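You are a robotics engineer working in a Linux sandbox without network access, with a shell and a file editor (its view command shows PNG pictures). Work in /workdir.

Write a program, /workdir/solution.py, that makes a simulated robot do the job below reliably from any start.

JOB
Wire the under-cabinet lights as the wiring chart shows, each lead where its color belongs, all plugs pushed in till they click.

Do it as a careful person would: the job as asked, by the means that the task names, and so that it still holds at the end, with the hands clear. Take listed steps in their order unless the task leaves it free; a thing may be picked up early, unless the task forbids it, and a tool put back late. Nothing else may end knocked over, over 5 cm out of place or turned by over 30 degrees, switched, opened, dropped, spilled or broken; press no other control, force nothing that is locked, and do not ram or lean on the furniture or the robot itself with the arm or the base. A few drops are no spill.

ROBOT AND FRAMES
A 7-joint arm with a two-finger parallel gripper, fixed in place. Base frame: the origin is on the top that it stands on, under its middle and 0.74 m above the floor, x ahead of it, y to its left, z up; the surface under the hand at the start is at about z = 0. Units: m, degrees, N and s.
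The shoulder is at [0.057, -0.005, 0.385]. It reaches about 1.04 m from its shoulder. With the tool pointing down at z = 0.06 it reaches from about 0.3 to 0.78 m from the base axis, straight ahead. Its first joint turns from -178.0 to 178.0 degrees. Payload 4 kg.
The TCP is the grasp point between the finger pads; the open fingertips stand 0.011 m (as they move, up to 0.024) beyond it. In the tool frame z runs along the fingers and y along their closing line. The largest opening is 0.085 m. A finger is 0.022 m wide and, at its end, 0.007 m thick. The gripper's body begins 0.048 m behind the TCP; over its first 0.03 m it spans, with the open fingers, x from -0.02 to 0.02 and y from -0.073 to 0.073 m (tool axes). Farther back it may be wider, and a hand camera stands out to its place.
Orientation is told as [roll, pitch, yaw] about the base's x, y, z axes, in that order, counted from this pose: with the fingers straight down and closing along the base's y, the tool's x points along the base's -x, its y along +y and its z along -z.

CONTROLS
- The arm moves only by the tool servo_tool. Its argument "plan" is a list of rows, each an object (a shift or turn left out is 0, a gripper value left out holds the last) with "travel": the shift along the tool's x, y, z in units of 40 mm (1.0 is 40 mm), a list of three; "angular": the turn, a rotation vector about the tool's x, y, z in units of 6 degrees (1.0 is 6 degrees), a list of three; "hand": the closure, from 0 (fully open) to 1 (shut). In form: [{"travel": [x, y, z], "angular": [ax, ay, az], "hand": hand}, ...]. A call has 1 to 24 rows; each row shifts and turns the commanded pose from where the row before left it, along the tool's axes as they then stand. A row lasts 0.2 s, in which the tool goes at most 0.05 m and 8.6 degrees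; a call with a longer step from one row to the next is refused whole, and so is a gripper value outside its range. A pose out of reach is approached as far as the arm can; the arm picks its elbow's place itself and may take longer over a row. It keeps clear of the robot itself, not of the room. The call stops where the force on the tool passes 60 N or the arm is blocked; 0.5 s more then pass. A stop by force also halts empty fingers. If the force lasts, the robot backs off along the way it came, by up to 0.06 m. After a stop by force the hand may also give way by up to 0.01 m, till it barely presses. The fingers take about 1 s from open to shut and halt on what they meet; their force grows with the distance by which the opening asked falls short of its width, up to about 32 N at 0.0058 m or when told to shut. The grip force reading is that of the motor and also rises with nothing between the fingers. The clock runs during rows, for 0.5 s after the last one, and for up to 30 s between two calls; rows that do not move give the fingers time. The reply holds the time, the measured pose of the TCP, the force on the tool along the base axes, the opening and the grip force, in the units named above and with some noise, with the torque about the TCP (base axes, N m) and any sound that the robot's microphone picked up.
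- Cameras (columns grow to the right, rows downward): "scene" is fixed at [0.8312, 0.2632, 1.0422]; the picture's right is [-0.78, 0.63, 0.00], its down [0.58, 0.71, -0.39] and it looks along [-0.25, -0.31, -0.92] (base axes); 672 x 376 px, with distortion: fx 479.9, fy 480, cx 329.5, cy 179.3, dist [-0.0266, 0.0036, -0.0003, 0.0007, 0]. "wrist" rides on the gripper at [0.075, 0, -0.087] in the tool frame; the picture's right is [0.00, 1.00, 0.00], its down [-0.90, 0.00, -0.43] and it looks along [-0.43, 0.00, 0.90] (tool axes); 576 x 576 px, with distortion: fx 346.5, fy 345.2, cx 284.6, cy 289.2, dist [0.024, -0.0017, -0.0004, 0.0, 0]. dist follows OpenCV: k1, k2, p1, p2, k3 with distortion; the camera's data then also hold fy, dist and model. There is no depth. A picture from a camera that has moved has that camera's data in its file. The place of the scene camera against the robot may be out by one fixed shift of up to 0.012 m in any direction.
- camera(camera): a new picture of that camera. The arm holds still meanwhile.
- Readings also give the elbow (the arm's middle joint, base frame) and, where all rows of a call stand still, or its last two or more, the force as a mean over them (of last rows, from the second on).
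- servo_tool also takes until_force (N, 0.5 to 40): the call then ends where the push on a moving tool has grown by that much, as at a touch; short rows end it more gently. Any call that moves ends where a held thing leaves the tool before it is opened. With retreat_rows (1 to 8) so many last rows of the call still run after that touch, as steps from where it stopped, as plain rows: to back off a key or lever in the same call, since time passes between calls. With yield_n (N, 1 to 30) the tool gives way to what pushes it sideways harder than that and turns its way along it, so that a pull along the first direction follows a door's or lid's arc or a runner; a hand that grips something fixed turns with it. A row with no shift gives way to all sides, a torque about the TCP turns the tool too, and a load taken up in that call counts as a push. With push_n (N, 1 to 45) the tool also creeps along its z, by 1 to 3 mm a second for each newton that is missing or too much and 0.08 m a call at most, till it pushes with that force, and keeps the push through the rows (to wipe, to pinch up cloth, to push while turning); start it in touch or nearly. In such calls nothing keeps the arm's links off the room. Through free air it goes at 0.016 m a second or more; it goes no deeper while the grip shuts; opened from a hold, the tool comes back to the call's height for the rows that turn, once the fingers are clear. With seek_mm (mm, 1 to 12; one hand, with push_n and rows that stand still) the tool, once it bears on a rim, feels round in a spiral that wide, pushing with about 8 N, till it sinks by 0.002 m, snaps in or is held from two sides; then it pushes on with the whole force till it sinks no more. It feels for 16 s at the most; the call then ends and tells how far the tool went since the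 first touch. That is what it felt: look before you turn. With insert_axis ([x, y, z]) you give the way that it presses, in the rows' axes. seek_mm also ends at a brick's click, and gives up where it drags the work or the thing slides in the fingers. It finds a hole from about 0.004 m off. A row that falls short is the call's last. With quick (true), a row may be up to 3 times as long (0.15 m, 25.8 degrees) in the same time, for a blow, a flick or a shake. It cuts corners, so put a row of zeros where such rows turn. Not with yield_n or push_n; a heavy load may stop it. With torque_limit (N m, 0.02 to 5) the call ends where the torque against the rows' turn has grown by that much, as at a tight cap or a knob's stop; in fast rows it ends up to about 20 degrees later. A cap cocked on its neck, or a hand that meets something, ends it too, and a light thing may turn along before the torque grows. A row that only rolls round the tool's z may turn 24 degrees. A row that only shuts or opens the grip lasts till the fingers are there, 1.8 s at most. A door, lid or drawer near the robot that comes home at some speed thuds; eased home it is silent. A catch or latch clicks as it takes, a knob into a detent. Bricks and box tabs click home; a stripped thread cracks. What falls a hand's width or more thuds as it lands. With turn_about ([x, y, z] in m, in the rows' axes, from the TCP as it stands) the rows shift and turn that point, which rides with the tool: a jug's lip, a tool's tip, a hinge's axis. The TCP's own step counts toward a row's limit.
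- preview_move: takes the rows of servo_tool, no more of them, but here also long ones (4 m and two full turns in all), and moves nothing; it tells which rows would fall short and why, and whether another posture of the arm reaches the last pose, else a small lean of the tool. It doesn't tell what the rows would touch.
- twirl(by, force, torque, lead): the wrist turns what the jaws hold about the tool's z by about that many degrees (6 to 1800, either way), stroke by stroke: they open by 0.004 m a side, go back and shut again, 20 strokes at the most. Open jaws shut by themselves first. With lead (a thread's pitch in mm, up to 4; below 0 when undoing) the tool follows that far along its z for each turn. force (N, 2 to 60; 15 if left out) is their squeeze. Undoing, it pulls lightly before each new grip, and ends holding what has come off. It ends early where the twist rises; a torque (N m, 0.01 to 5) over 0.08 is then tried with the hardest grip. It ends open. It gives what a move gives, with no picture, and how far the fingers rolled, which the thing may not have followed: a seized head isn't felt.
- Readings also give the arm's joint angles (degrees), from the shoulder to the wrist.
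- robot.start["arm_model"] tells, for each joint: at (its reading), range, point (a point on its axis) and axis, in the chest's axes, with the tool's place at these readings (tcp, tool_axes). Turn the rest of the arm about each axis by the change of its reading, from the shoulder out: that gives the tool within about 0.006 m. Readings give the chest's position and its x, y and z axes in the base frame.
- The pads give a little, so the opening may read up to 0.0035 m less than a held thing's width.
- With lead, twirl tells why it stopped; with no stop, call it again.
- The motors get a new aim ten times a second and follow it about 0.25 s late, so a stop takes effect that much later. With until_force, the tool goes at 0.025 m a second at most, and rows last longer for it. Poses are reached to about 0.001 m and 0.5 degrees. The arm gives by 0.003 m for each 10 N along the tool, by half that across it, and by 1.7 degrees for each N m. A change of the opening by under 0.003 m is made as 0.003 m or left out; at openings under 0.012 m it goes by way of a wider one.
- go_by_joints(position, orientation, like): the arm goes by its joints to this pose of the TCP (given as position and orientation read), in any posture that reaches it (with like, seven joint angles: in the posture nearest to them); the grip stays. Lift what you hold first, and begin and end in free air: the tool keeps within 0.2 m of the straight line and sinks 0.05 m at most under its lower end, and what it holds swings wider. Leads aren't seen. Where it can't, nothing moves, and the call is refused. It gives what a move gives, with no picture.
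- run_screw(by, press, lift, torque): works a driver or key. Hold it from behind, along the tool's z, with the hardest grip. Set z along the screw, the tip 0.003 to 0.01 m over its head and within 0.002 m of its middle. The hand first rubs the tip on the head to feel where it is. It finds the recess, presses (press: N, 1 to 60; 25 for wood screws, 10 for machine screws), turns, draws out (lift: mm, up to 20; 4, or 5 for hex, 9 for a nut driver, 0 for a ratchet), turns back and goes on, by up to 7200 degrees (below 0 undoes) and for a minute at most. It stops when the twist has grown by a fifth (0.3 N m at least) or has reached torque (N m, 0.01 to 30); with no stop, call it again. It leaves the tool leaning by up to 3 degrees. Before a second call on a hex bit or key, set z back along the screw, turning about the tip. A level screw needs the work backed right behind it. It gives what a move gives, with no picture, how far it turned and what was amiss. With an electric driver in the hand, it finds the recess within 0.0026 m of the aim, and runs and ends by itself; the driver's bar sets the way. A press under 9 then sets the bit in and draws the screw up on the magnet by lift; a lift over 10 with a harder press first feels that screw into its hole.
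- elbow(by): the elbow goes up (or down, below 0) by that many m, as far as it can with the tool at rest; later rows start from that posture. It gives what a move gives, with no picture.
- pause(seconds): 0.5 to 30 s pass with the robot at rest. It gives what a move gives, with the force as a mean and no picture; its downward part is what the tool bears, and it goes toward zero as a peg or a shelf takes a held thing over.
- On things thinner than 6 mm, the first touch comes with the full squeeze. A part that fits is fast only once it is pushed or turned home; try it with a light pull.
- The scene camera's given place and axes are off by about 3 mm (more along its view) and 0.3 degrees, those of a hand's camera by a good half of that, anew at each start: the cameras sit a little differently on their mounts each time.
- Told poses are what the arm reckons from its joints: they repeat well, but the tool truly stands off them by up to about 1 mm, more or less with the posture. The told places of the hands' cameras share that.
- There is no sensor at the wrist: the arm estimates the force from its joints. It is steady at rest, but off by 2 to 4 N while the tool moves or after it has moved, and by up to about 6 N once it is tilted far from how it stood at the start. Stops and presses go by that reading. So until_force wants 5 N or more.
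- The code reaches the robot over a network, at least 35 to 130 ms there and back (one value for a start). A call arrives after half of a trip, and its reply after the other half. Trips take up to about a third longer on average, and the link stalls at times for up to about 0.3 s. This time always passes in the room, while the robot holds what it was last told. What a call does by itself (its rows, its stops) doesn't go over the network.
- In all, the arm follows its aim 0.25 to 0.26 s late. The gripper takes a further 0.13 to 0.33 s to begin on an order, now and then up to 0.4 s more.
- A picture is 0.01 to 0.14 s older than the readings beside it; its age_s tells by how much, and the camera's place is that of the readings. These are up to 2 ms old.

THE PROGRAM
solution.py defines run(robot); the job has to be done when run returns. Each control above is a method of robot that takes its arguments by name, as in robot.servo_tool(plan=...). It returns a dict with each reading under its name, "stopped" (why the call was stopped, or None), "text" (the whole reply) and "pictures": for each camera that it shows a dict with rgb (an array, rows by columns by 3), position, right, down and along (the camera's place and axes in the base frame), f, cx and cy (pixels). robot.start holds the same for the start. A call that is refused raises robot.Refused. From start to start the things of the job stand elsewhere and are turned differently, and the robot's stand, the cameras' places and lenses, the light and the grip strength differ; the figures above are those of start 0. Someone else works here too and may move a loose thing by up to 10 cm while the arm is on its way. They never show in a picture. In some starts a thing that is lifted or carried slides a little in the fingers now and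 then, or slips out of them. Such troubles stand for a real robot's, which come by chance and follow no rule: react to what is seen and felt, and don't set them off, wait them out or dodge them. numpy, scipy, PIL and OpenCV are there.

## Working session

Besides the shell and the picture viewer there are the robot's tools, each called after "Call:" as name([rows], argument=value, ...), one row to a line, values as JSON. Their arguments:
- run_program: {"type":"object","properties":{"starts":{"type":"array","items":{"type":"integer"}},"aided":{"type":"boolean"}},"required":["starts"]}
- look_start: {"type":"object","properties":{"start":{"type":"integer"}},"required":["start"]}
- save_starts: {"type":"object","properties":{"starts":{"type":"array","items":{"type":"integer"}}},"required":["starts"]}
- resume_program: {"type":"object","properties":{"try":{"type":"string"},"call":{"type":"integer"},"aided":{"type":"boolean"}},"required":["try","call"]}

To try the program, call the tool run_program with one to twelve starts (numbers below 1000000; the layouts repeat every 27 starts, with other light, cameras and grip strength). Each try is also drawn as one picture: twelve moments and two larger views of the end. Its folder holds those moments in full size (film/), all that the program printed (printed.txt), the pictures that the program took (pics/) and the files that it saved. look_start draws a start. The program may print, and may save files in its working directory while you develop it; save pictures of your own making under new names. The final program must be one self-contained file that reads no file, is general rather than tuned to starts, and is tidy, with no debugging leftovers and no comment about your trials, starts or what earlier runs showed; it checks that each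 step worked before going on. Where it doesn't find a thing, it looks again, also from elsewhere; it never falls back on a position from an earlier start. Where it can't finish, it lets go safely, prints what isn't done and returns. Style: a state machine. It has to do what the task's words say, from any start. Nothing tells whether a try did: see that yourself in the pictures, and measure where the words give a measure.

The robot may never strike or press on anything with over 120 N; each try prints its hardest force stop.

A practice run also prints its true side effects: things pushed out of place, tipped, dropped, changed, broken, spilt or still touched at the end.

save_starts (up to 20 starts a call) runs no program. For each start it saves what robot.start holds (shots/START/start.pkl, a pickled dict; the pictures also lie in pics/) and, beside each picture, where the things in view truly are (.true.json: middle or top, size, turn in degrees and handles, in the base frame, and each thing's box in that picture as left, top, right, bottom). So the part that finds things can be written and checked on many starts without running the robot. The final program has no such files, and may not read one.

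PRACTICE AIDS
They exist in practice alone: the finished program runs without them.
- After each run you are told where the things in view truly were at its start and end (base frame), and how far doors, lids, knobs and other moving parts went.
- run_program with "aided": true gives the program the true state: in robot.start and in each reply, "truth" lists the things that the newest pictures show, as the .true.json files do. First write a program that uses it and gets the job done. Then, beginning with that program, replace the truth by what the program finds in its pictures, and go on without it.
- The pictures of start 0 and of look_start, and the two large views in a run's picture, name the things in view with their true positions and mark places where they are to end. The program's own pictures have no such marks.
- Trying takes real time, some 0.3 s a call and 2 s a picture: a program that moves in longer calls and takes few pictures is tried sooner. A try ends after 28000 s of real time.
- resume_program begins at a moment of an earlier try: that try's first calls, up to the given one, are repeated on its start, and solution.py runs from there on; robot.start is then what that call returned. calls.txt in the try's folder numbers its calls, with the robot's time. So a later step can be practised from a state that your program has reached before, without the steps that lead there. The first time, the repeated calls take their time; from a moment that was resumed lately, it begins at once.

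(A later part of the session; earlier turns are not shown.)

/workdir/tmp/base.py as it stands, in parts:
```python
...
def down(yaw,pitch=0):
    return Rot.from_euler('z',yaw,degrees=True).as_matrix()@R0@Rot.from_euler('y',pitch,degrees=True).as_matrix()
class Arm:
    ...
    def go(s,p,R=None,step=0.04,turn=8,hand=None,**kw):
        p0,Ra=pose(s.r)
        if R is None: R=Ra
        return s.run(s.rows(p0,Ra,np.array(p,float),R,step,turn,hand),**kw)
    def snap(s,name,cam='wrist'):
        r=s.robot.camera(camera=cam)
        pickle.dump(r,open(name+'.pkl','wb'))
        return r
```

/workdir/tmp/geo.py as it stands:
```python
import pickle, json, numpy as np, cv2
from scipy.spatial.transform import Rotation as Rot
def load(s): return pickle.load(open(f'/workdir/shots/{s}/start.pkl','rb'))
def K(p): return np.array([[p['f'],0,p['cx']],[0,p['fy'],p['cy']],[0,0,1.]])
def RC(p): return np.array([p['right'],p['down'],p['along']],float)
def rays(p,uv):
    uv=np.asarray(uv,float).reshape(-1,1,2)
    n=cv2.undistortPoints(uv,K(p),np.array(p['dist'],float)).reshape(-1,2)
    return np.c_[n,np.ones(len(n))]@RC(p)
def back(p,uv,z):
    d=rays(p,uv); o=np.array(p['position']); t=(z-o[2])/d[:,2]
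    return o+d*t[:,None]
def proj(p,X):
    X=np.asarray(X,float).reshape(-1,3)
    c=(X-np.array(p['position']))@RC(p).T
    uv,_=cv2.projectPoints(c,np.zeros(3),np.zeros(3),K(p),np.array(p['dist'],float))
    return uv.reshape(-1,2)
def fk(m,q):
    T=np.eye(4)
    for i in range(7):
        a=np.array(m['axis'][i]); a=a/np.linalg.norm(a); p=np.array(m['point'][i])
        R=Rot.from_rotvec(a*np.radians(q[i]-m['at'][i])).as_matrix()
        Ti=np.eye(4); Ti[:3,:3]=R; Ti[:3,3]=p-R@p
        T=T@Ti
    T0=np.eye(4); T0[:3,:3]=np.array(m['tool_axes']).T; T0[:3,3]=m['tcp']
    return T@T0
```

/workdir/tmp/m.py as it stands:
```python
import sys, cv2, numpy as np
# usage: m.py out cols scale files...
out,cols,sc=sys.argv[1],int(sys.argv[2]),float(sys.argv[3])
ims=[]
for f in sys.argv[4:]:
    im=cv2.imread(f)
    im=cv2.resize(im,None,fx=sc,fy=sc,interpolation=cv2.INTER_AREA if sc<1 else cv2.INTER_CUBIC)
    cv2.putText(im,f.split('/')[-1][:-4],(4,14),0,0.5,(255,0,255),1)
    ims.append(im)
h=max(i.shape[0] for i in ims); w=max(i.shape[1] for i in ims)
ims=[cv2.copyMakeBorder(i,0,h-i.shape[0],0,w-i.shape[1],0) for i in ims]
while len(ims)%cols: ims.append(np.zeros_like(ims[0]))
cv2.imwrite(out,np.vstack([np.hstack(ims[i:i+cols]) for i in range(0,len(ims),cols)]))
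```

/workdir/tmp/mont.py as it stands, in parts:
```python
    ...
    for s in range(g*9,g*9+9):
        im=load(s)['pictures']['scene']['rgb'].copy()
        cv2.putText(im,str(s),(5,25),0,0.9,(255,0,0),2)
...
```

View /workdir/tmp/a.png

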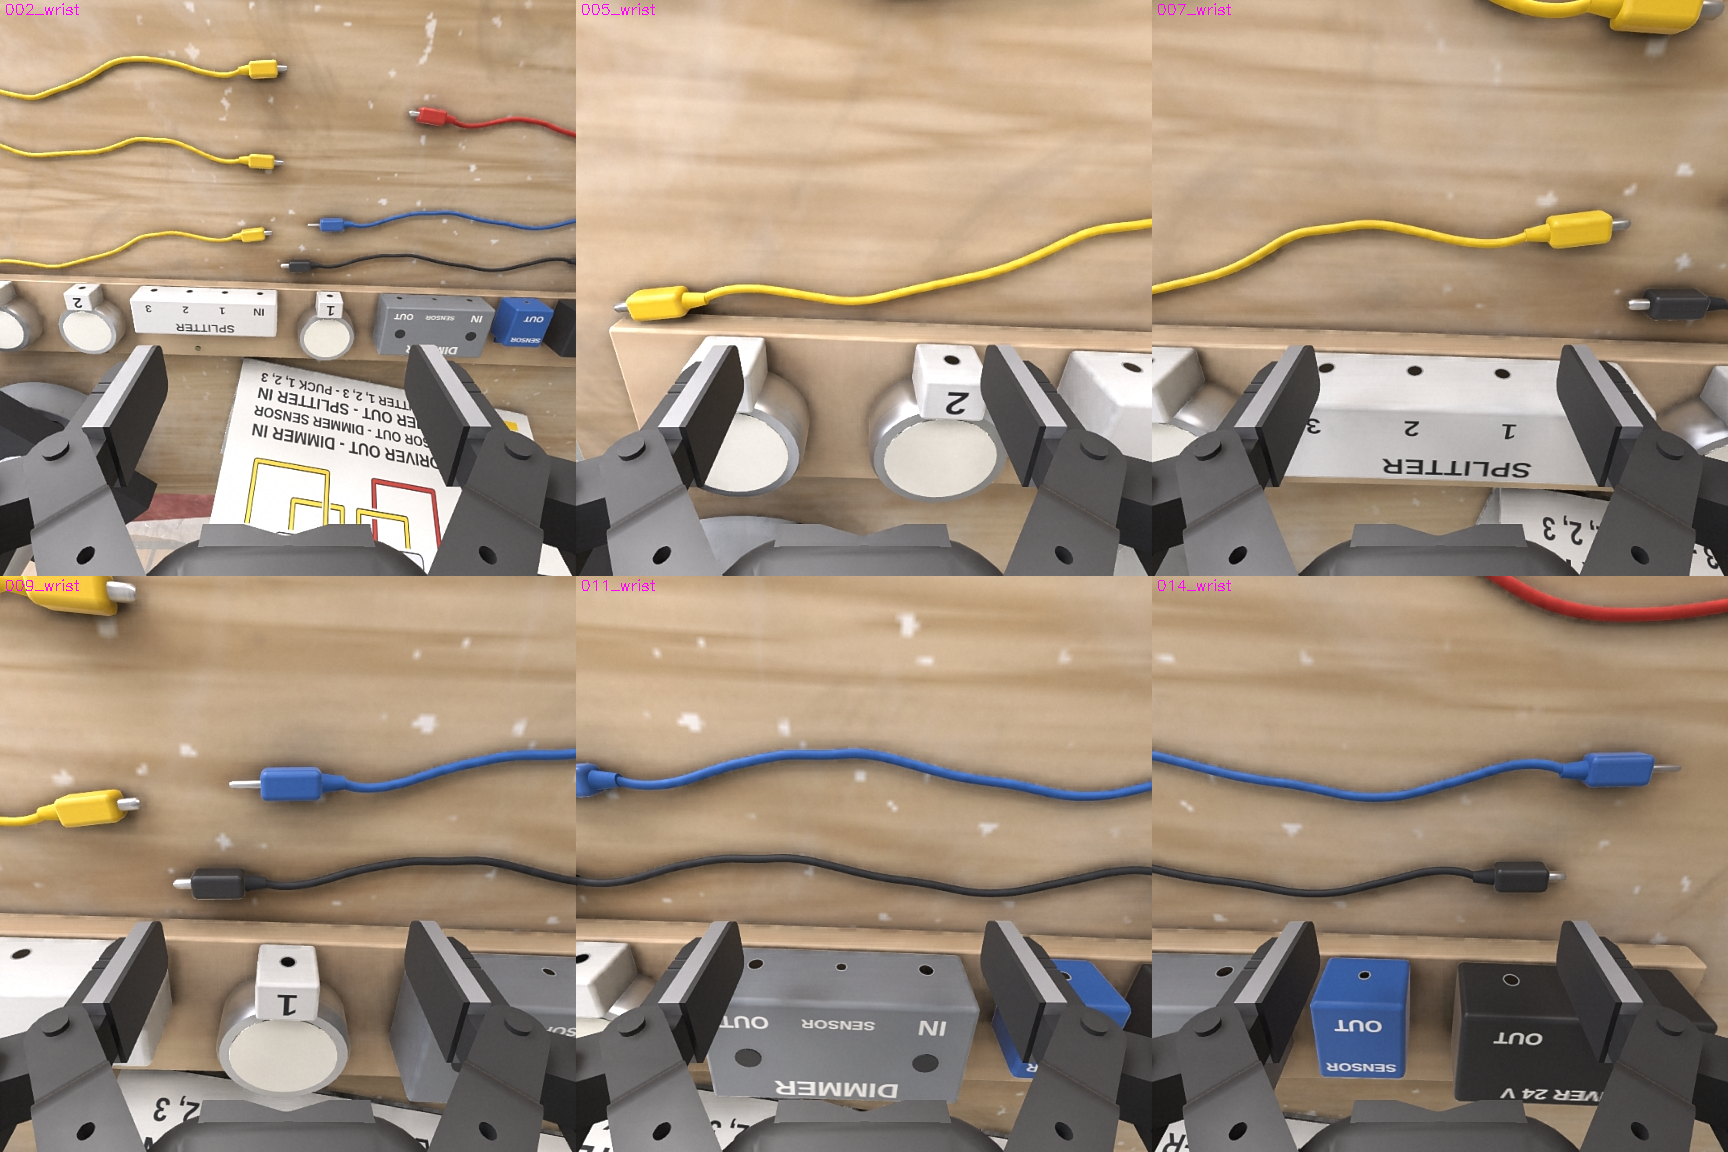

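```bash
cd /workdir; cat > tmp/rect.py <<'E'
import sys; sys.path.insert(0,'tmp')
from geo import *
def rectify(p,O,u,v,z,ur,vr,res):
    a=np.arange(ur[0],ur[1],res); b=np.arange(vr[0],vr[1],res)
    A,B=np.meshgrid(a,b)
    X=O[None,None]+A[...,None]*u+B[...,None]*v; X[...,2]=z
    c=(X.reshape(-1,3)-np.array(p['position']))@RC(p).T
    x=c[:,0]/c[:,2]; y=c[:,1]/c[:,2]; k=p['dist']; r2=x*x+y*y
    f=1+k[0]*r2+k[1]*r2*r2
    U=p['f']*(x*f+2*k[2]*x*y+k[3]*(r2+2*x*x))+p['cx']; V=p['fy']*(y*f+k[2]*(r2+2*y*y)+2*k[3]*x*y)+p['cy']
    U[(c[:,2]<0.01)|(r2>3)]=-10
    return cv2.remap(p['rgb'],U.reshape(A.shape).astype('f4'),V.reshape(A.shape).astype('f4'),cv2.INTER_CUBIC)
if __name__=='__main__':
    ims=[]
    for s in range(27):
        p=load(s)['pictures']['scene']
        im=rectify(p,np.zeros(3),np.array([0,1.,0]),np.array([1.,0,0]),0.02,(-0.7,0.7),(-0.1,1.1),0.004)
        cv2.circle(im,(175,25+14),int(0.73/0.004),(0,255,0),1); cv2.circle(im,(175,25),int(0.3/0.004),(0,255,0),1)
        cv2.putText(im,str(s),(5,25),0,0.9,(255,0,0),2); ims.append(im)
    ims+= [ims[0]*0]*3
    cv2.imwrite('tmp/a.png',np.vstack([np.hstack(ims[i*6:i*6+6]) for i in range(5)])[...,::-1])
E
python3 tmp/rect.py
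```

```text
(no output)
```

View /workdir/tmp/a.png

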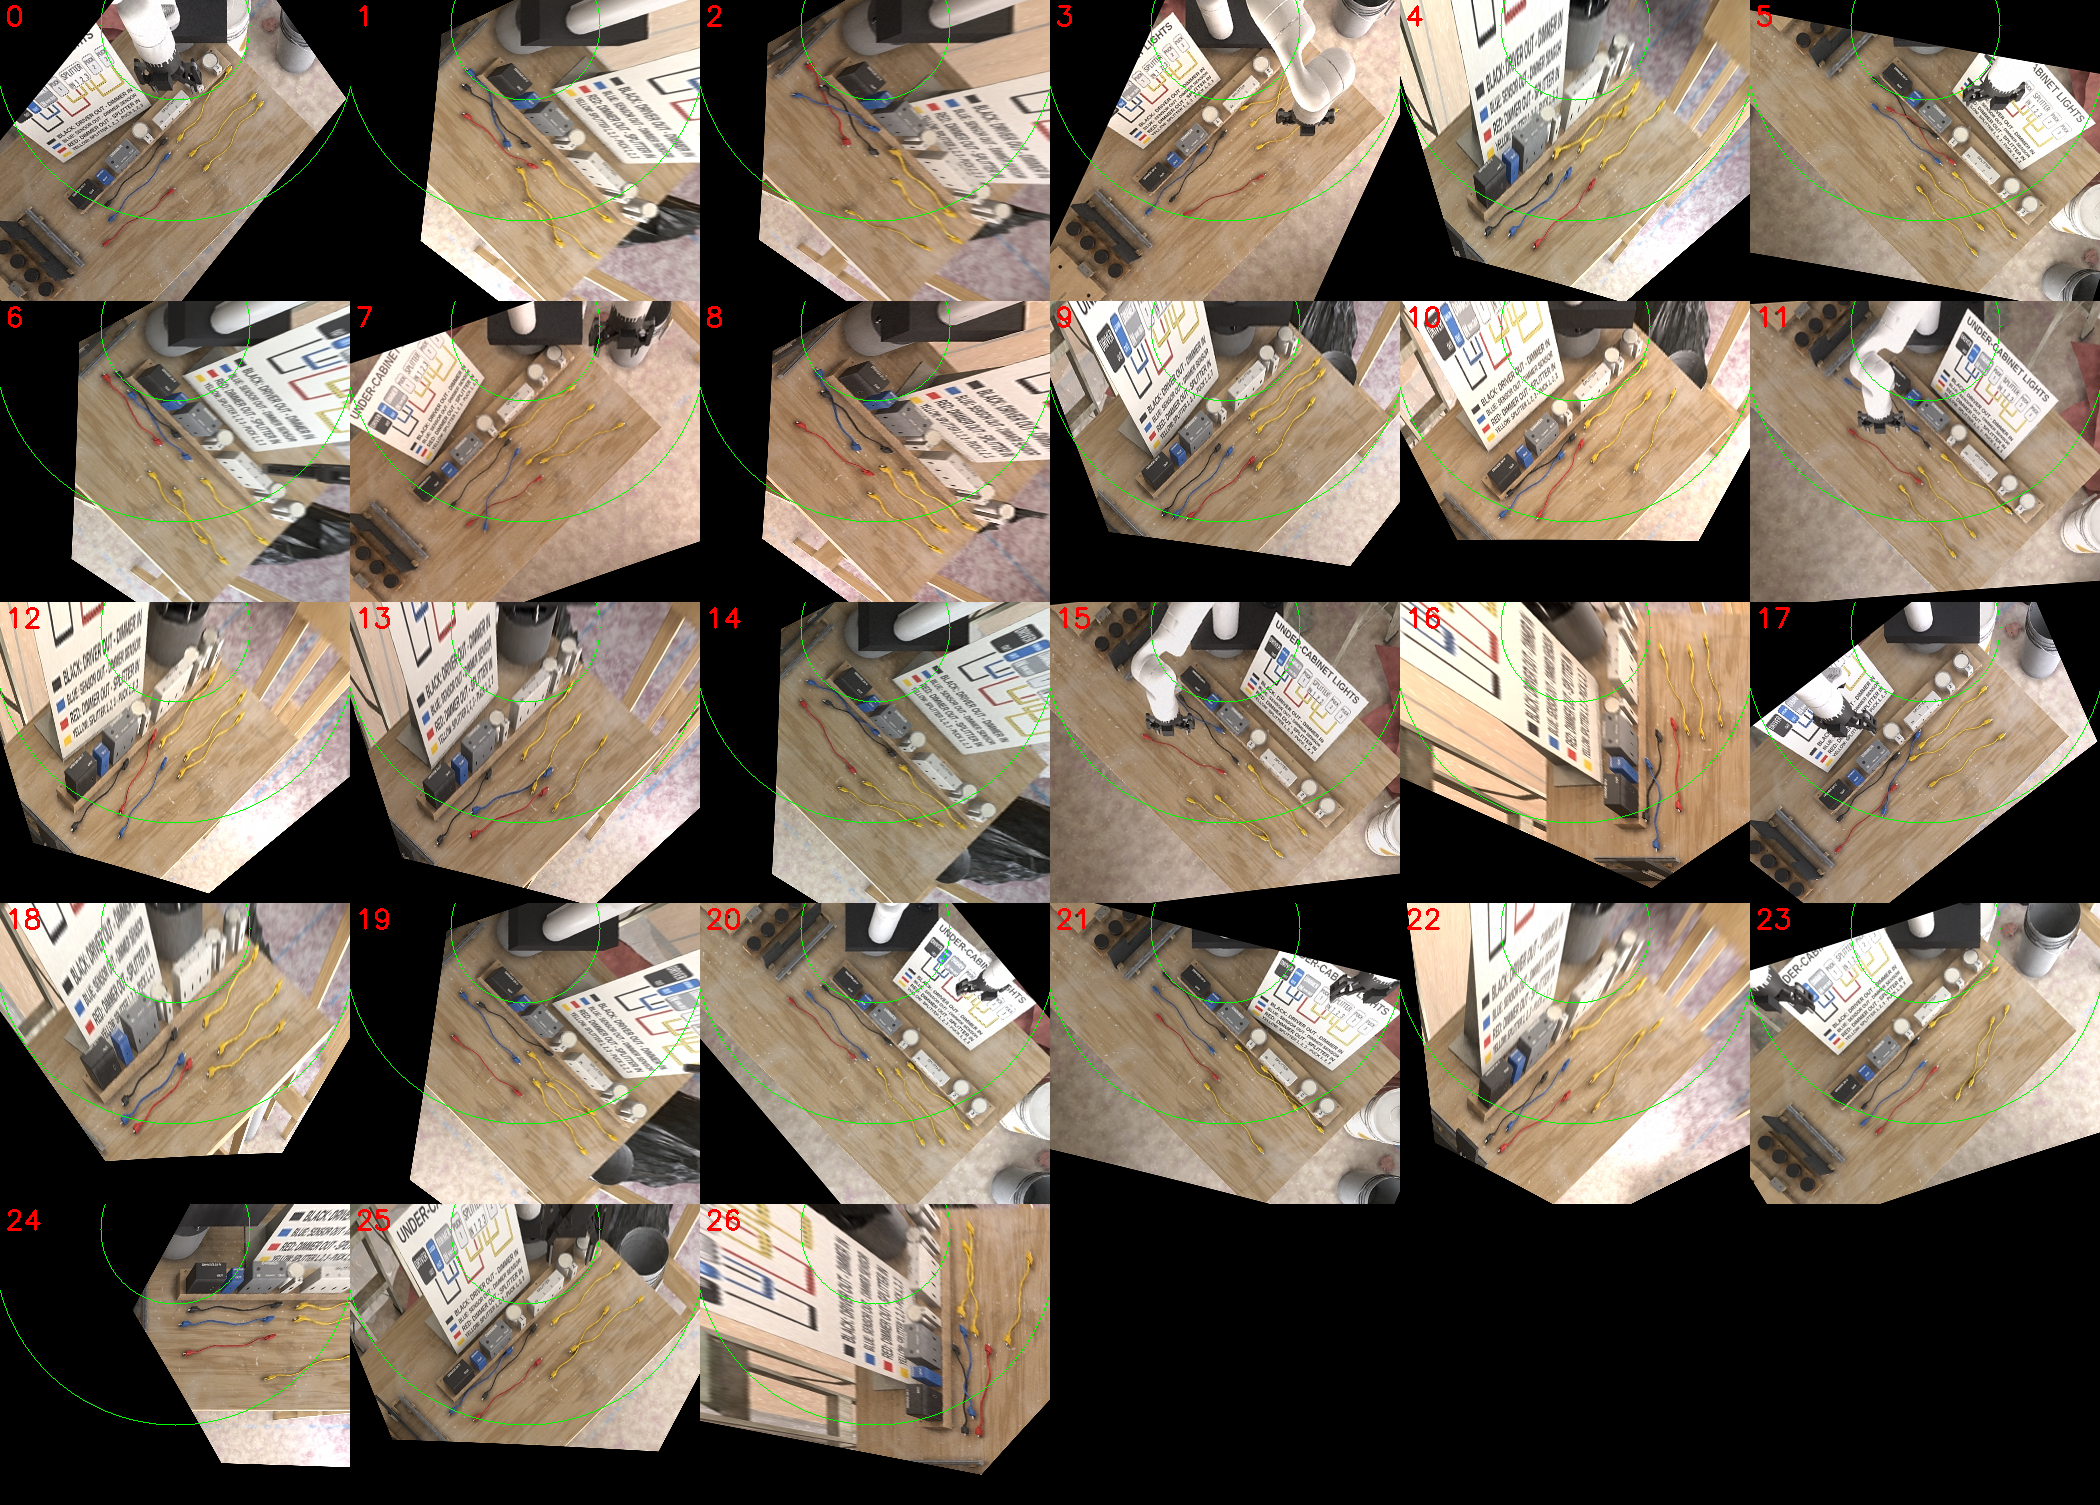

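```bash
cd /workdir; cat tmp/base.py > solution.py; cat >> solution.py <<'E'
def run(robot):
    a=Arm(robot)
    A=np.array([0.7691,-0.3546,0]);B=np.array([0.1451,0.2186,0])
    u=(B-A)/np.linalg.norm(B-A); n=np.array([u[1],-u[0],0])
    yaw=np.degrees(np.arctan2(-n[1],-n[0]))
    r=a.go(A+0.45*u+0.1*n+[0,0,0.3],down(yaw))
    k=0
    for s,dn,z,pitch,dy in [(0.76,0.10,0.06,-20,0),(0.68,0.08,0.05,-20,0),(0.58,0.08,0.05,-20,0),(0.48,0.08,0.05,-20,0),(0.38,0.08,0.05,-20,0),(0.28,0.08,0.05,-20,0),(0.18,0.06,0.05,-10,0),
        (0.16,0.0,0.14,0,0),(0.3,0.0,0.14,0,25),(0.3,0.0,0.14,0,-25),(0.45,0.0,0.14,0,0),(0.6,0.0,0.14,0,25),(0.6,0.0,0.14,0,-25),(0.72,0.02,0.14,0,0)]:
        r=a.go(A+s*u+dn*n+[0,0,z],down(yaw+dy,pitch)); print(r['position'],r['orientation'],r['joint angles'])
        a.snap(f'c{k}'); k+=1
    for h in [0.2,0.4,0.5,0.6,0.7,0.8,0.85,0.9,1.0]:
        r=a.run([{'hand':h}]*2); print(h,r['opening'],r['gripper_force'],r['t'],r['position'])
        if h in (0.7,0.85): a.snap(f'h{h}')
    a.snap('sc','scene')
E
```

```text
(no output)
```

Call:
run_program(starts=[0])

```text
start 0: the program ran to its end; ended at 39 s after 41 calls; force stops 0; side effects: none; picture: runs/005_start0/film.png
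truly, at the start (base frame, m): black lead middle [0.592, -0.154, 0.003]; black plug middle [0.715, -0.265, 0.007], turned -156.0 degrees; black plug middle [0.468, -0.042, 0.007], turned -163.0 degrees; blue lead middle [0.651, -0.14, 0.003]; blue plug middle [0.778, -0.252, 0.007], turned -171.0 degrees; blue plug middle [0.525, -0.028, 0.007], turned -180.0 degrees; red lead middle [0.769, -0.143, 0.003]; red plug middle [0.873, -0.274, 0.007], turned -172.0 degrees; red plug middle [0.666, -0.012, 0.007], turned -161.0 degrees; yellow lead middle [0.319, 0.12, 0.003]; yellow plug middle [0.454, 0.023, 0.007], turned 78.0 degrees; yellow plug middle [0.184, 0.218, 0.007], turned 73.0 degrees; yellow lead middle [0.447, 0.236, 0.003]; yellow plug middle [0.573, 0.127, 0.007], turned 73.0 degrees; yellow plug middle [0.32, 0.344, 0.007], turned 69.0 degrees; yellow lead middle [0.402, 0.193, 0.003]
truly, at the end (base frame, m): black lead middle [0.592, -0.154, 0.003]; black plug middle [0.715, -0.265, 0.007], turned -156.0 degrees; black plug middle [0.468, -0.042, 0.007], turned -163.0 degrees; blue lead middle [0.651, -0.14, 0.003]; blue plug middle [0.778, -0.252, 0.007], turned -171.0 degrees; blue plug middle [0.525, -0.028, 0.007], turned -180.0 degrees; red lead middle [0.769, -0.143, 0.003]; red plug middle [0.873, -0.274, 0.007], turned -172.0 degrees; red plug middle [0.666, -0.012, 0.007], turned -161.0 degrees; yellow lead middle [0.319, 0.12, 0.003]; yellow plug middle [0.454, 0.023, 0.007], turned 78.0 degrees; yellow plug middle [0.184, 0.218, 0.007], turned 73.0 degrees; yellow lead middle [0.447, 0.236, 0.003]; yellow plug middle [0.573, 0.127, 0.007], turned 73.0 degrees; yellow plug middle [0.32, 0.344, 0.007], turned 69.0 degrees; yellow lead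 middle [0.402, 0.193, 0.003]
[0.2773, 0.2325, 0.0588] [0.5, -19.8, -132.7] [34.9, 53.1, -17.9, 110.7, 22.6, 40.2, -21.3]
[0.3227, 0.1641, 0.0494] [-0.2, -20.2, -132.5] [24.8, 53.7, -15.5, 112.3, 26.3, 38.5, -13.0]
[0.3964, 0.0964, 0.0506] [-0.3, -20.2, -132.5] [13.4, 54.7, -14.2, 106.2, 28.9, 43.1, -1.4]
[0.47, 0.0292, 0.0504] [0.2, -19.7, -132.5] [4.1, 57.0, -13.3, 96.7, 30.5, 48.3, 9.8]
[0.543, -0.038, 0.0503] [0.1, -20.0, -132.9] [-4.0, 61.9, -14.4, 81.9, 31.6, 57.2, 20.5]
[0.6174, -0.1063, 0.0498] [-0.2, -20.0, -132.3] [-9.0, 69.0, -14.4, 61.8, 31.0, 67.3, 33.2]
[0.6766, -0.189, 0.0496] [-0.1, -10.0, -132.5] [-19.2, 73.4, -18.1, 48.3, 28.3, 67.2, 47.6]
[0.6515, -0.2458, 0.1413] [0.3, -0.2, -132.7] [-32.2, 61.9, -24.0, 58.1, 23.8, 64.1, 56.8]
[0.5476, -0.1515, 0.1407] [0.2, -0.1, -107.6] [-35.3, 49.6, -30.3, 91.7, 31.7, 47.3, 64.3]
[0.5487, -0.1515, 0.139] [-0.3, 0.1, -157.6] [-28.0, 47.1, -17.3, 91.5, 17.8, 44.2, 25.4]
[0.437, -0.0506, 0.1401] [0.2, 0.1, -132.5] [-22.8, 36.9, -20.9, 118.3, 26.2, 29.0, 30.1]
[0.3274, 0.0503, 0.1408] [-0.2, 0.0, -107.4] [-5.1, 30.1, -20.1, 137.6, 35.6, 17.0, 25.7]
[0.3275, 0.052, 0.1397] [0.0, 0.2, -158.0] [4.7, 28.7, -7.7, 138.2, 15.7, 13.5, -4.7]
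[0.2512, 0.1466, 0.1406] [0.4, -0.4, -132.2] [32.5, 27.2, -6.7, 143.3, 19.7, 10.5, -10.2]
0.2 0.0684 0.1 27.7 [0.2515, 0.1463, 0.1406]
0.4 0.0513 0.1 29.1 [0.2515, 0.1463, 0.1405]
0.5 0.0426 0.0 30.8 [0.2515, 0.1464, 0.1405]
0.6 0.0346 0.1 32.2 [0.2515, 0.1464, 0.1405]
0.7 0.0251 0.0 33.6 [0.2515, 0.1464, 0.1405]
0.8 0.0171 0.0 35.0 [0.2515, 0.1464, 0.1404]
0.85 0.0125 0.0 36.2 [0.2515, 0.1464, 0.1404]
0.9 0.0087 0.1 37.8 [0.2514, 0.1464, 0.1404]
1.0 0.0 25.9 39.2 [0.2514, 0.1464, 0.1403]
```

```bash
cd /workdir; python3 tmp/m.py tmp/a.png 4 0.8 $(ls runs/005_start0/pics/*_wrist.png | tail -16)
```

```text
(no output)
```

View /workdir/tmp/a.png

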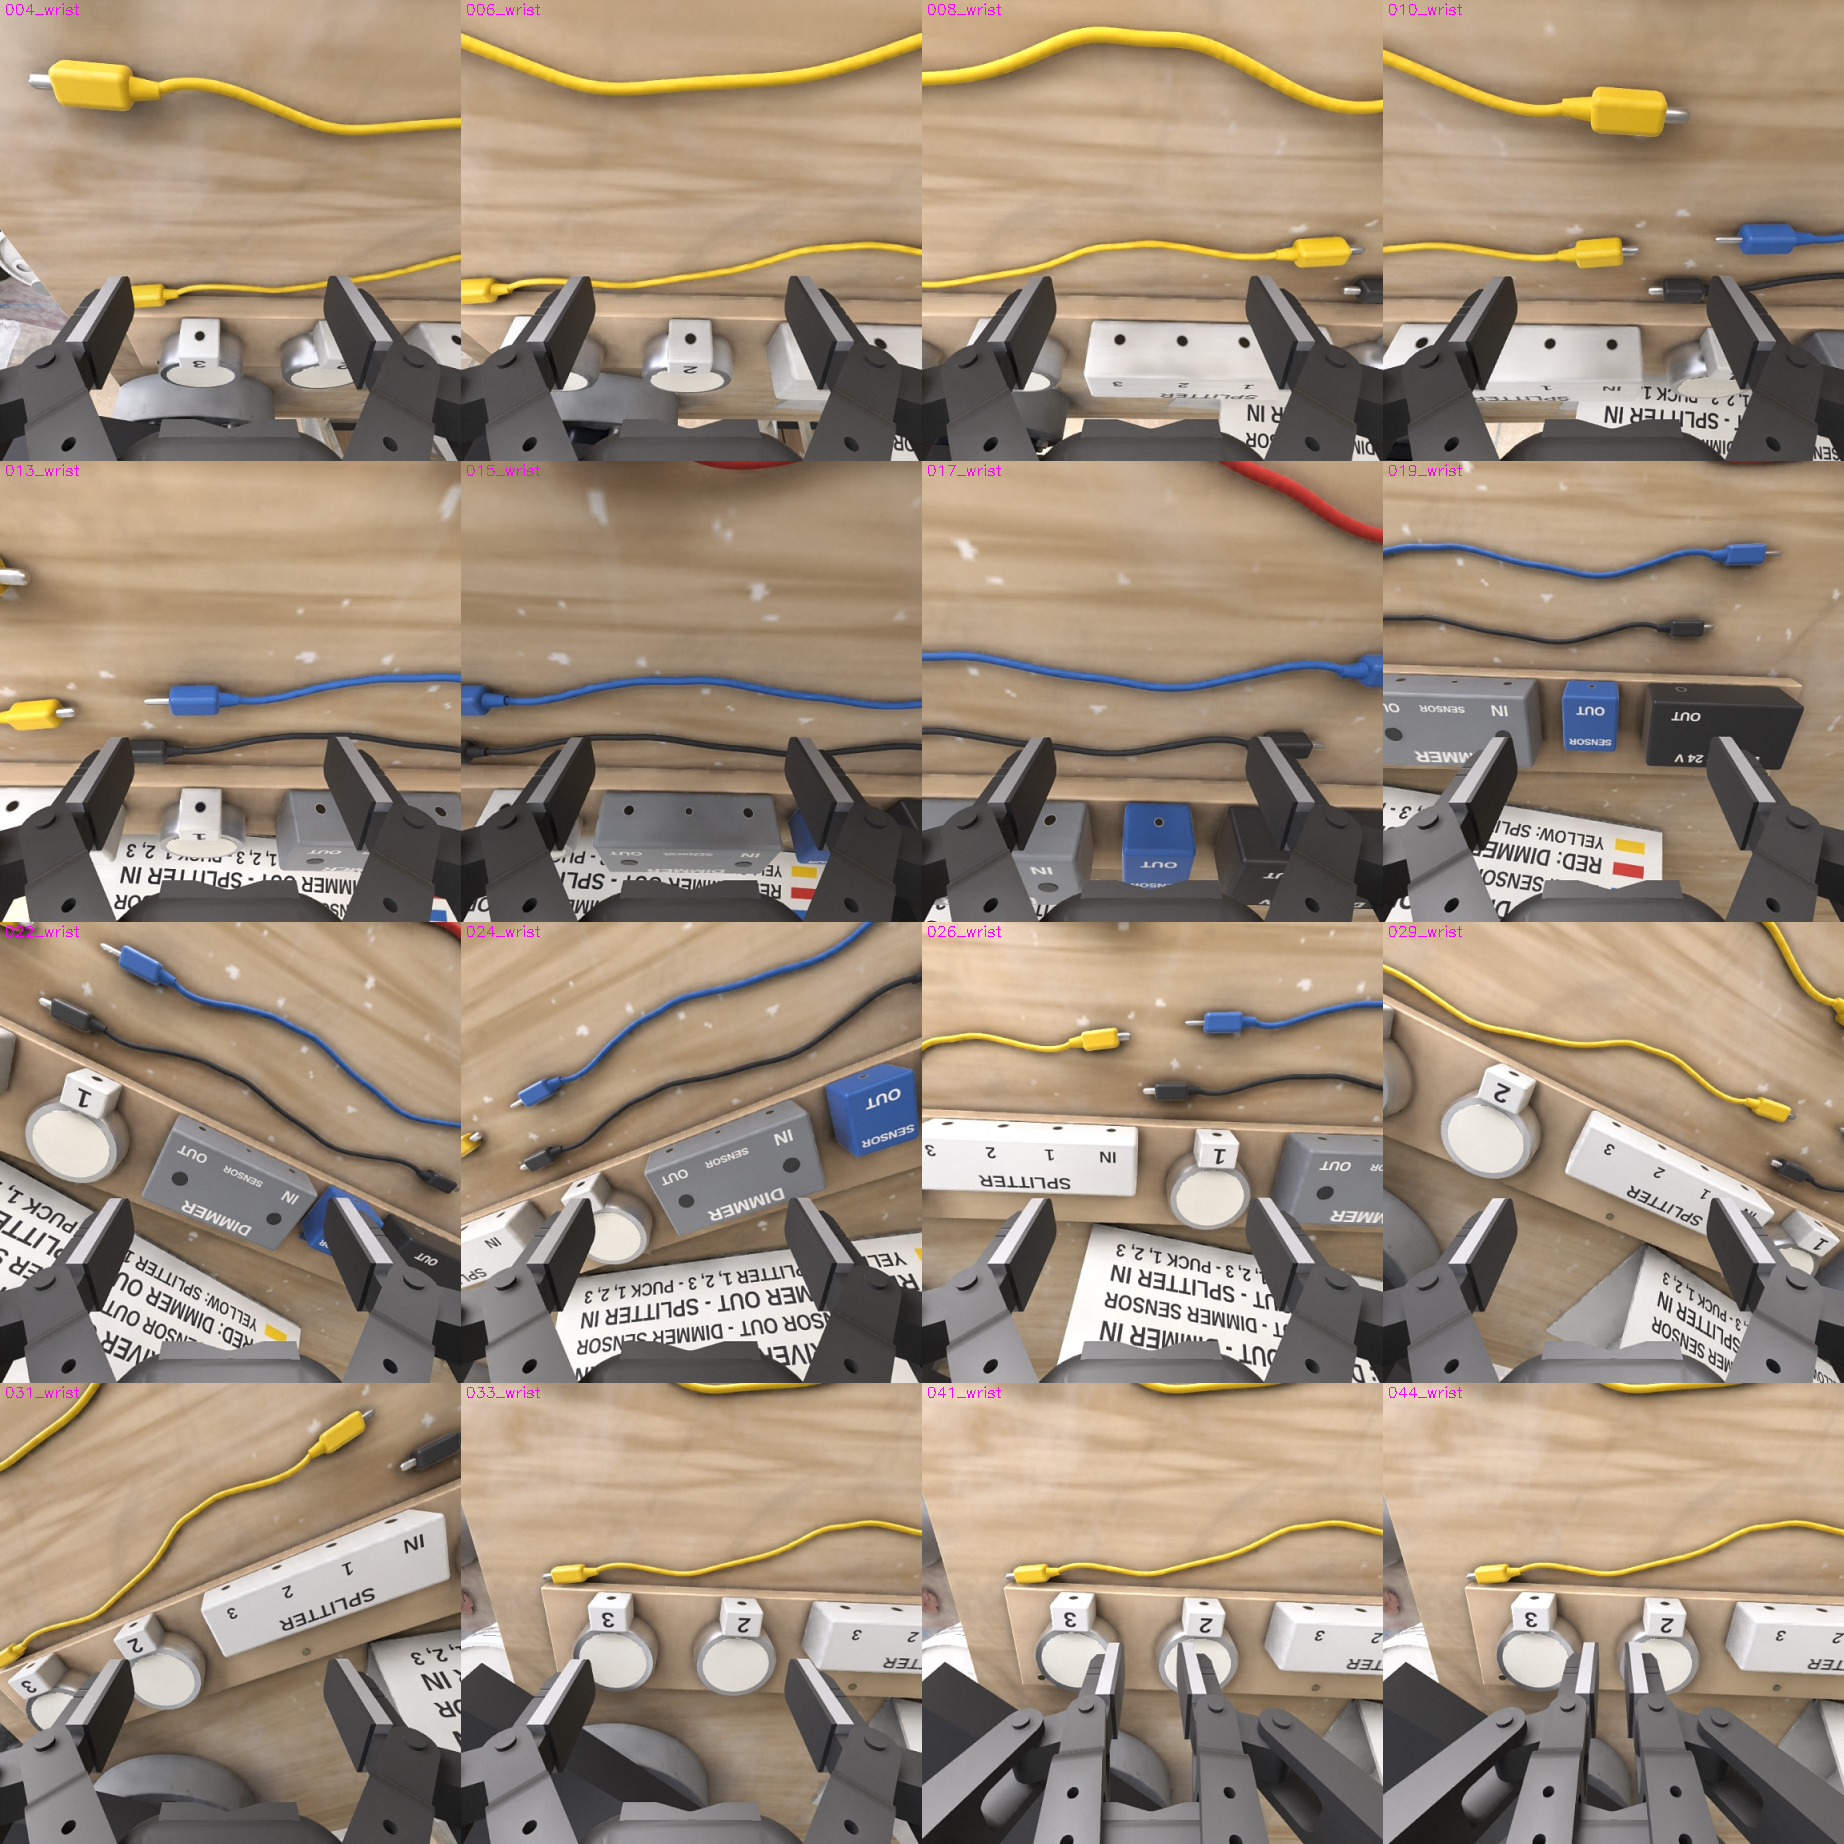

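```bash
cd /workdir; cat > tmp/tri.py <<'E'
import sys; sys.path.insert(0,'tmp')
from geo import *
from scipy.optimize import least_squares
np.set_printoptions(precision=4,suppress=True,linewidth=150)
def pic(f): return pickle.load(open(f,'rb'))['pictures']['wrist']
V=[pic(f'runs/005_start0/c{k}.pkl') for k in range(14)]+[pic(f'runs/004_start0/c{k}.pkl') for k in range(5)]+[pic('runs/004_start0/top.pkl')]
def tri(obs):
    A=np.zeros((3,3));b=np.zeros(3)
    for k,uv in obs:
        d=rays(V[k],uv)[0]; d/=np.linalg.norm(d); M=np.eye(3)-np.outer(d,d); A+=M; b+=M@V[k]['position']
    return np.linalg.solve(A,b)
def m(k,x,y):
    if k<14: return k,((x-461*(k%4))/0.8,(y-461*(k//4))/0.8)
    j=k-13 if k<19 else 0
    return k,(x-576*(j%3),y-576*(j//3))
obs={'P3':[m(0,199,335),m(13,611,1598)],'P2':[m(1,690,338),m(14,951,359)],'S3':[m(2,1119,340),m(15,1326,368)],'S2':[m(2,1182,341),m(15,1414,371)],'S1':[m(2,1244,342),m(15,1502,373)],
'SI':[m(3,1611,344),m(16,21,953)],'P1':[m(4,200,807),m(16,288,961)],'DO':[m(5,628,810),m(17,755,964)],'DS':[m(5,689,811),m(17,841,967)],'DI':[m(5,748,812),m(17,926,970)],'SE':[m(6,1158,822),m(18,1364,975)],'DR':[m(18,1511,980),m(7,1681,689)]}
if __name__=='__main__':
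    X={k:tri(o) for k,o in obs.items()}
    def refine(p,uv,r):
        g=p['rgb'].astype('f4').max(2)
        x,y=int(round(uv[0])),int(round(uv[1]))
        if not(r<x<575-r and r<y<575-r): return None
        w=g[y-r:y+r+1,x-r:x+r+1]; lo=w.min(); bg=np.median(w)
        if bg<90 or lo>0.5*bg: return None
        mm=(w<(lo+bg)/2).astype('u1'); n,l,st,ce=cv2.connectedComponentsWithStats(mm)
        if n!=2 or st[1,4]>0.4*w.size or st[1,4]<8: return None
        if mm[0].any() or mm[-1].any() or mm[:,0].any() or mm[:,-1].any(): return None
        wt=np.clip((bg-w)/(bg-lo),0,1)*cv2.dilate(mm,np.ones((3,3)))
        yy,xx=np.mgrid[-r:r+1,-r:r+1]
        return np.array([x+(wt*xx).sum()/wt.sum(),y+(wt*yy).sum()/wt.sum()])
    O={}
    for k in X:
        o=[]
        for i,p in enumerate(V):
            uv=refine(p,proj(p,X[k])[0],11)
            if uv is not None: o.append((i,uv))
        if k=='DR': o=obs[k]
        X[k]=tri(o); O[k]=o
        print(k,X[k],len(o),[round(float(np.linalg.norm(proj(V[i],X[k])[0]-uv)),1) for i,uv in o])
    names=list(X)
    def adj(p,e):
        R=RC(p); q=dict(p); q['position']=p['position']+R.T@e[:3]; R2=Rot.from_rotvec(e[3:6]).as_matrix()@R
        q['right'],q['down'],q['along']=R2; return q
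    def res(x):
        e=x[:6]; r=[e[:3]/0.002*0.3,e[3:]/0.004*0.3]
        for j,k in enumerate(names):
            for i,uv in O[k]: r.append(proj(adj(V[i],e),x[6+3*j:9+3*j])[0]-uv)
        return np.concatenate(r)
    s=least_squares(res,np.r_[np.zeros(6),np.concatenate([X[k] for k in names])],x_scale=0.001,loss='soft_l1',f_scale=0.5)
    print(s.x[:3]*1000,np.degrees(s.x[3:6]),np.sqrt(np.mean(s.fun**2)))
    P=s.x[6:].reshape(-1,3); c=P[:-1].mean(0); u=np.linalg.svd(P[:-1,:2]-c[:2])[2][0]; u=np.r_[u,0]*np.sign(u@(P[0]-P[-1])[:2]); n=np.array([u[1],-u[0],0])
    print(c,u,n)
    for k,p in zip(names,P): print(k,np.array([(p-P[6])@u,(p-c)@n,p[2]])*1000)
    pickle.dump((s.x[:6],P[6]-((P[6]-c)@n)*n,u,n),open('tmp/b0.pkl','wb'))
E
python3 tmp/tri.py
```

```text
P3 [0.3052 0.2715 0.0917] 1 [0.0]
P2 [0.2762 0.1124 0.032 ] 3 [0.5, 0.0, 0.6]
S3 [0.3326 0.0556 0.0318] 2 [0.7, 1.1]
S2 [0.3607 0.0272 0.0321] 2 [0.0, 0.0]
S1 [ 0.3886 -0.0017  0.0318] 4 [0.2, 0.5, 0.8, 1.1]Traceback (most recent call last):
  File "/workdir/tmp/tri.py", line 39, in <module>
    X[k]=tri(o); O[k]=o
         ~~~^^^
  File "/workdir/tmp/tri.py", line 11, in tri
    return np.linalg.solve(A,b)
           ~~~~~~~~~~~~~~~^^^^^
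    r = gufunc(a, b, signature=signature)
    raise LinAlgError("Singular matrix")
numpy.linalg.LinAlgError: Singular matrix
```

```bash
cd /workdir; python3 - <<'E'
import re
s=open('tmp/tri.py').read()
s=s.replace("if bg<90 or lo>0.5*bg: return None","if bg<70 or lo>0.6*bg: return None").replace("uv=refine(p,proj(p,X[k])[0],11)","uv=refine(p,proj(p,X[k])[0],13)\n            if uv is None: uv=refine(p,proj(p,X[k])[0],8)\n            if uv is not None and np.linalg.norm(uv-proj(p,X[k])[0])>5: uv=None")
s=s.replace("if k=='DR': o=obs[k]","if k=='DR' or len(o)<2: o=[(i,np.array(v)) for i,v in obs[k]]; print('manual')")
s=s.replace("((x-461*(k%4))/0.8,(y-461*(k//4))/0.8)","((x+.5-461*(k%4))/0.8-.5,(y+.5-461*(k//4))/0.8-.5)")
s=s.replace("m(13,611,1598)]","m(13,611,1598)]")
open('tmp/tri.py','w').write(s)
E
python3 tmp/tri.py
```

```text
manual
P3 [0.2051 0.1823 0.0314] 2 [0.2, 0.2]
P2 [0.276  0.1118 0.0315] 6 [0.8, 1.1, 1.4, 0.5, 1.0, 0.8]
S3 [0.3326 0.0556 0.0318] 2 [0.7, 1.0]
S2 [0.3607 0.0272 0.0321] 2 [0.0, 0.0]
S1 [ 0.3889 -0.0015  0.0318] 4 [0.9, 0.9, 0.8, 0.4]
manual
SI [ 0.4328 -0.0038  0.0537] 2 [25.5, 35.1]
P1 [ 0.4734 -0.0861  0.0319] 4 [0.7, 0.5, 0.6, 0.6]
DO [ 0.5305 -0.1428  0.0319] 5 [0.7, 0.6, 1.1, 0.3, 0.5]
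DS [ 0.5587 -0.1707  0.0319] 4 [0.6, 0.8, 1.5, 0.2]
DI [ 0.5869 -0.199   0.032 ] 8 [0.8, 0.7, 0.6, 0.8, 2.1, 0.9, 2.0, 0.7]
SE [ 0.6333 -0.2448  0.0322] 2 [0.1, 0.1]
manual
DR [ 0.6822 -0.2944  0.032 ] 2 [0.3, 0.2]
[-0.1895 -1.7221 -1.5199] [ 0.0851  0.1692 -0.1313] 7.272561028749589
[ 0.4355 -0.041   0.0356] [-0.7056  0.7087 -0.    ] [0.7087 0.7056 0.    ]
P3 [379.8285  -4.0607  31.3658]
P2 [279.7543  -3.36    31.8908]
S3 [199.7946  -3.2181  31.9201]
S2 [159.7977  -3.7315  31.7816]
S1 [119.8817  -3.4333  32.0928]
SI [82.8133 31.871  72.2482]
P1 [ 0.     -3.3538 31.9518]
DO [-80.0864  -2.8888  32.1045]
DS [-119.959    -3.0325   31.9351]
DI [-160.0057   -2.7651   32.1269]
SE [-225.1123   -2.027    32.4188]
DR [-294.8933   -2.3378   32.3775]
```

```bash
cd /workdir; sed -i "s/'SI':\[m(3,1611,344),m(16,21,953)\]/'SI':[m(3,1611,344),m(16,1152*0+21+0,953)]/; s/    j=k-13 if k<19 else 0/    j=k-13 if k<19 else 0/" tmp/tri.py
python3 - <<'E'
s=open('/workdir/tmp/tri.py').read()
s=s.replace("m(16,1152*0+21+0,953)","m(10,1111,1131)")
open('/workdir/tmp/tri.py','w').write(s)
E
python3 tmp/tri.py | tail -14
cat > tmp/r2.py <<'E'
import sys; sys.path.insert(0,'tmp')
from tri import *
from rect import rectify
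e,O,u,n=pickle.load(open('tmp/b0.pkl','rb'))
def adj(p,e):
    R=RC(p); q=dict(p); q['position']=p['position']+R.T@e[:3]; R2=Rot.from_rotvec(e[3:6]).as_matrix()@R
    q['right'],q['down'],q['along']=R2; return q
def B(X): X=np.asarray(X); return np.array([(X-O)@u,(X-O)@n,X[2]])*1000
import tri as T
T.V[:]=[adj(p,e) for p in T.V]
for name,o in {
 'dimmer top front IN-side':[m(17,978,1009),m(8,317,1190),m(9,819,1125)],
 'dimmer top back IN-side':[m(17,957,1100),m(8,280,1249),m(9,825,1190)],
 'sensor top front L':[m(18,1312,1004),m(7,1562,702)],
 'sensor top front R':[m(18,1411,1005),m(7,1619,703)],
 'sensor top back L':[m(18,1321,1076),m(7,1565,750)],
 'driver top front L':[m(18,1452,1018),m(7,1644,706)],
 'driver top back L':[m(18,1454,1100),m(7,1647,767)],
 'splitter top front IN':[m(10,1137,1146),m(12,448,1536)],
 'splitter top back IN':[m(10,1136,1196),m(12,449,1580)],
 'splitter top back 3':[m(11,1566,1171),m(12,222,1657)],
 'puck2 centre':[m(14,938,459),m(13,735,1658),m(11,1485,1136)],
 'puck2 nose top L':[m(14,914,383),m(13,723,1612)],
 'board corner front P3 top':[m(14,610,329),m(13,543,1585)],
 'board corner front DR top':[m(18,1706,965),m(7,1801,683)],
 'screw':[m(11,1610,1216),m(12,306,1651),m(13,852,1686)],
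 'board back corner':[(13,((1023-922)/0.8,(1686-1383)/0.8)),m(19,0,0)][:1]*2,
}.items():
    try: print(name,B(T.tri(o)))
    except Exception as ex: print(name,B(back(T.V[o[0][0]],o[0][1],0.016)[0]))
print('driver top R',B(back(T.V[7],m(7,1804,706)[1],0.052)[0]))
E
python3 tmp/r2.py
```

```text
[-0.1991 -1.7493 -1.7083] [ 0.0819  0.1715 -0.1191] 0.15750594063405154
[ 0.4335 -0.0433  0.0321] [-0.7072  0.707  -0.    ] [0.707  0.7072 0.    ]
P3 [379.8484  -0.1425  31.4398]
P2 [279.765    0.3386  31.9945]
S3 [199.7813   0.3272  32.0297]
S2 [159.7921  -0.3716  31.8324]
S1 [119.8913  -0.1068  32.2195]
SI [79.9386  0.2244 32.3609]
P1 [ 0.     -0.3263 32.0403]
DO [-80.077   -0.0334  32.2132]
DS [-119.9618   -0.2646   32.0457]
DI [-160.012    -0.0949   32.2333]
SE [-225.1134    0.45     32.5106]
DR [-294.8875    0.0485   32.5352]
dimmer top front IN-side [-182.2403   -7.5306   47.999 ]
dimmer top back IN-side [-178.0728  -59.2598   56.757 ]
sensor top front L [-202.7422  -10.2867   40.9241]
sensor top front R [-247.3307  -10.747    39.2706]
sensor top back L [-205.1157  -49.839    48.6416]
driver top front L [-265.7567   -7.8044   48.3801]
driver top back L [-271.3713  -62.5811   51.1418]
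splitter top front IN [ 59.6863 -10.4673  50.9686]
splitter top back IN [ 59.336  -47.2437  49.8288]
splitter top back 3 [219.406  -39.0919  58.7066]
puck2 centre [281.2382 -45.8254  44.2301]
puck2 nose top L [296.6922  -1.855   45.581 ]
board corner front P3 top [432.8905   5.0174  23.9014]
board corner front DR top [-394.8214    3.4515   20.6356]
screw [159.706  -87.8713  18.1059]
board back corner [323.684   86.4997 230.8654]
driver top R [-379.2569   -1.4563   52.    ]
```

```bash
cd /workdir; cat > tmp/r3.py <<'E'
import sys; sys.path.insert(0,'tmp')
from tri import *
from rect import rectify
e,O,u,n=pickle.load(open('tmp/b0.pkl','rb'))
def adj(p,e):
    R=RC(p); q=dict(p); q['position']=p['position']+R.T@e[:3]; R2=Rot.from_rotvec(e[3:6]).as_matrix()@R
    q['right'],q['down'],q['along']=R2; return q
V=[adj(p,e) for p in V]
ims=[]
for k,c in [(16,(0.525,-0.028)),(10,(0.525,-0.028)),(10,(0.454,0.023)),(3,(0.502+0.016,0.087-0.014))]:
    im=rectify(V[k],np.array([*c,0]),-u,-n,0.0065,(-0.035,0.035),(-0.018,0.018),0.0001)
    for x in range(0,700,50): cv2.line(im,(x,0),(x,20 if x%100==0 else 10),(0,0,0),1)
    for y in range(30,360,50): cv2.line(im,(0,y),(15,y),(0,0,0),1)
    cv2.circle(im,(350,180),3,(255,0,255),-1)
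    ims.append(im)
cv2.imwrite('tmp/a.png',np.vstack([np.hstack(ims[:2]),np.hstack(ims[2:])])[...,::-1])
E
python3 tmp/r3.py
```

```text
(no output)
```

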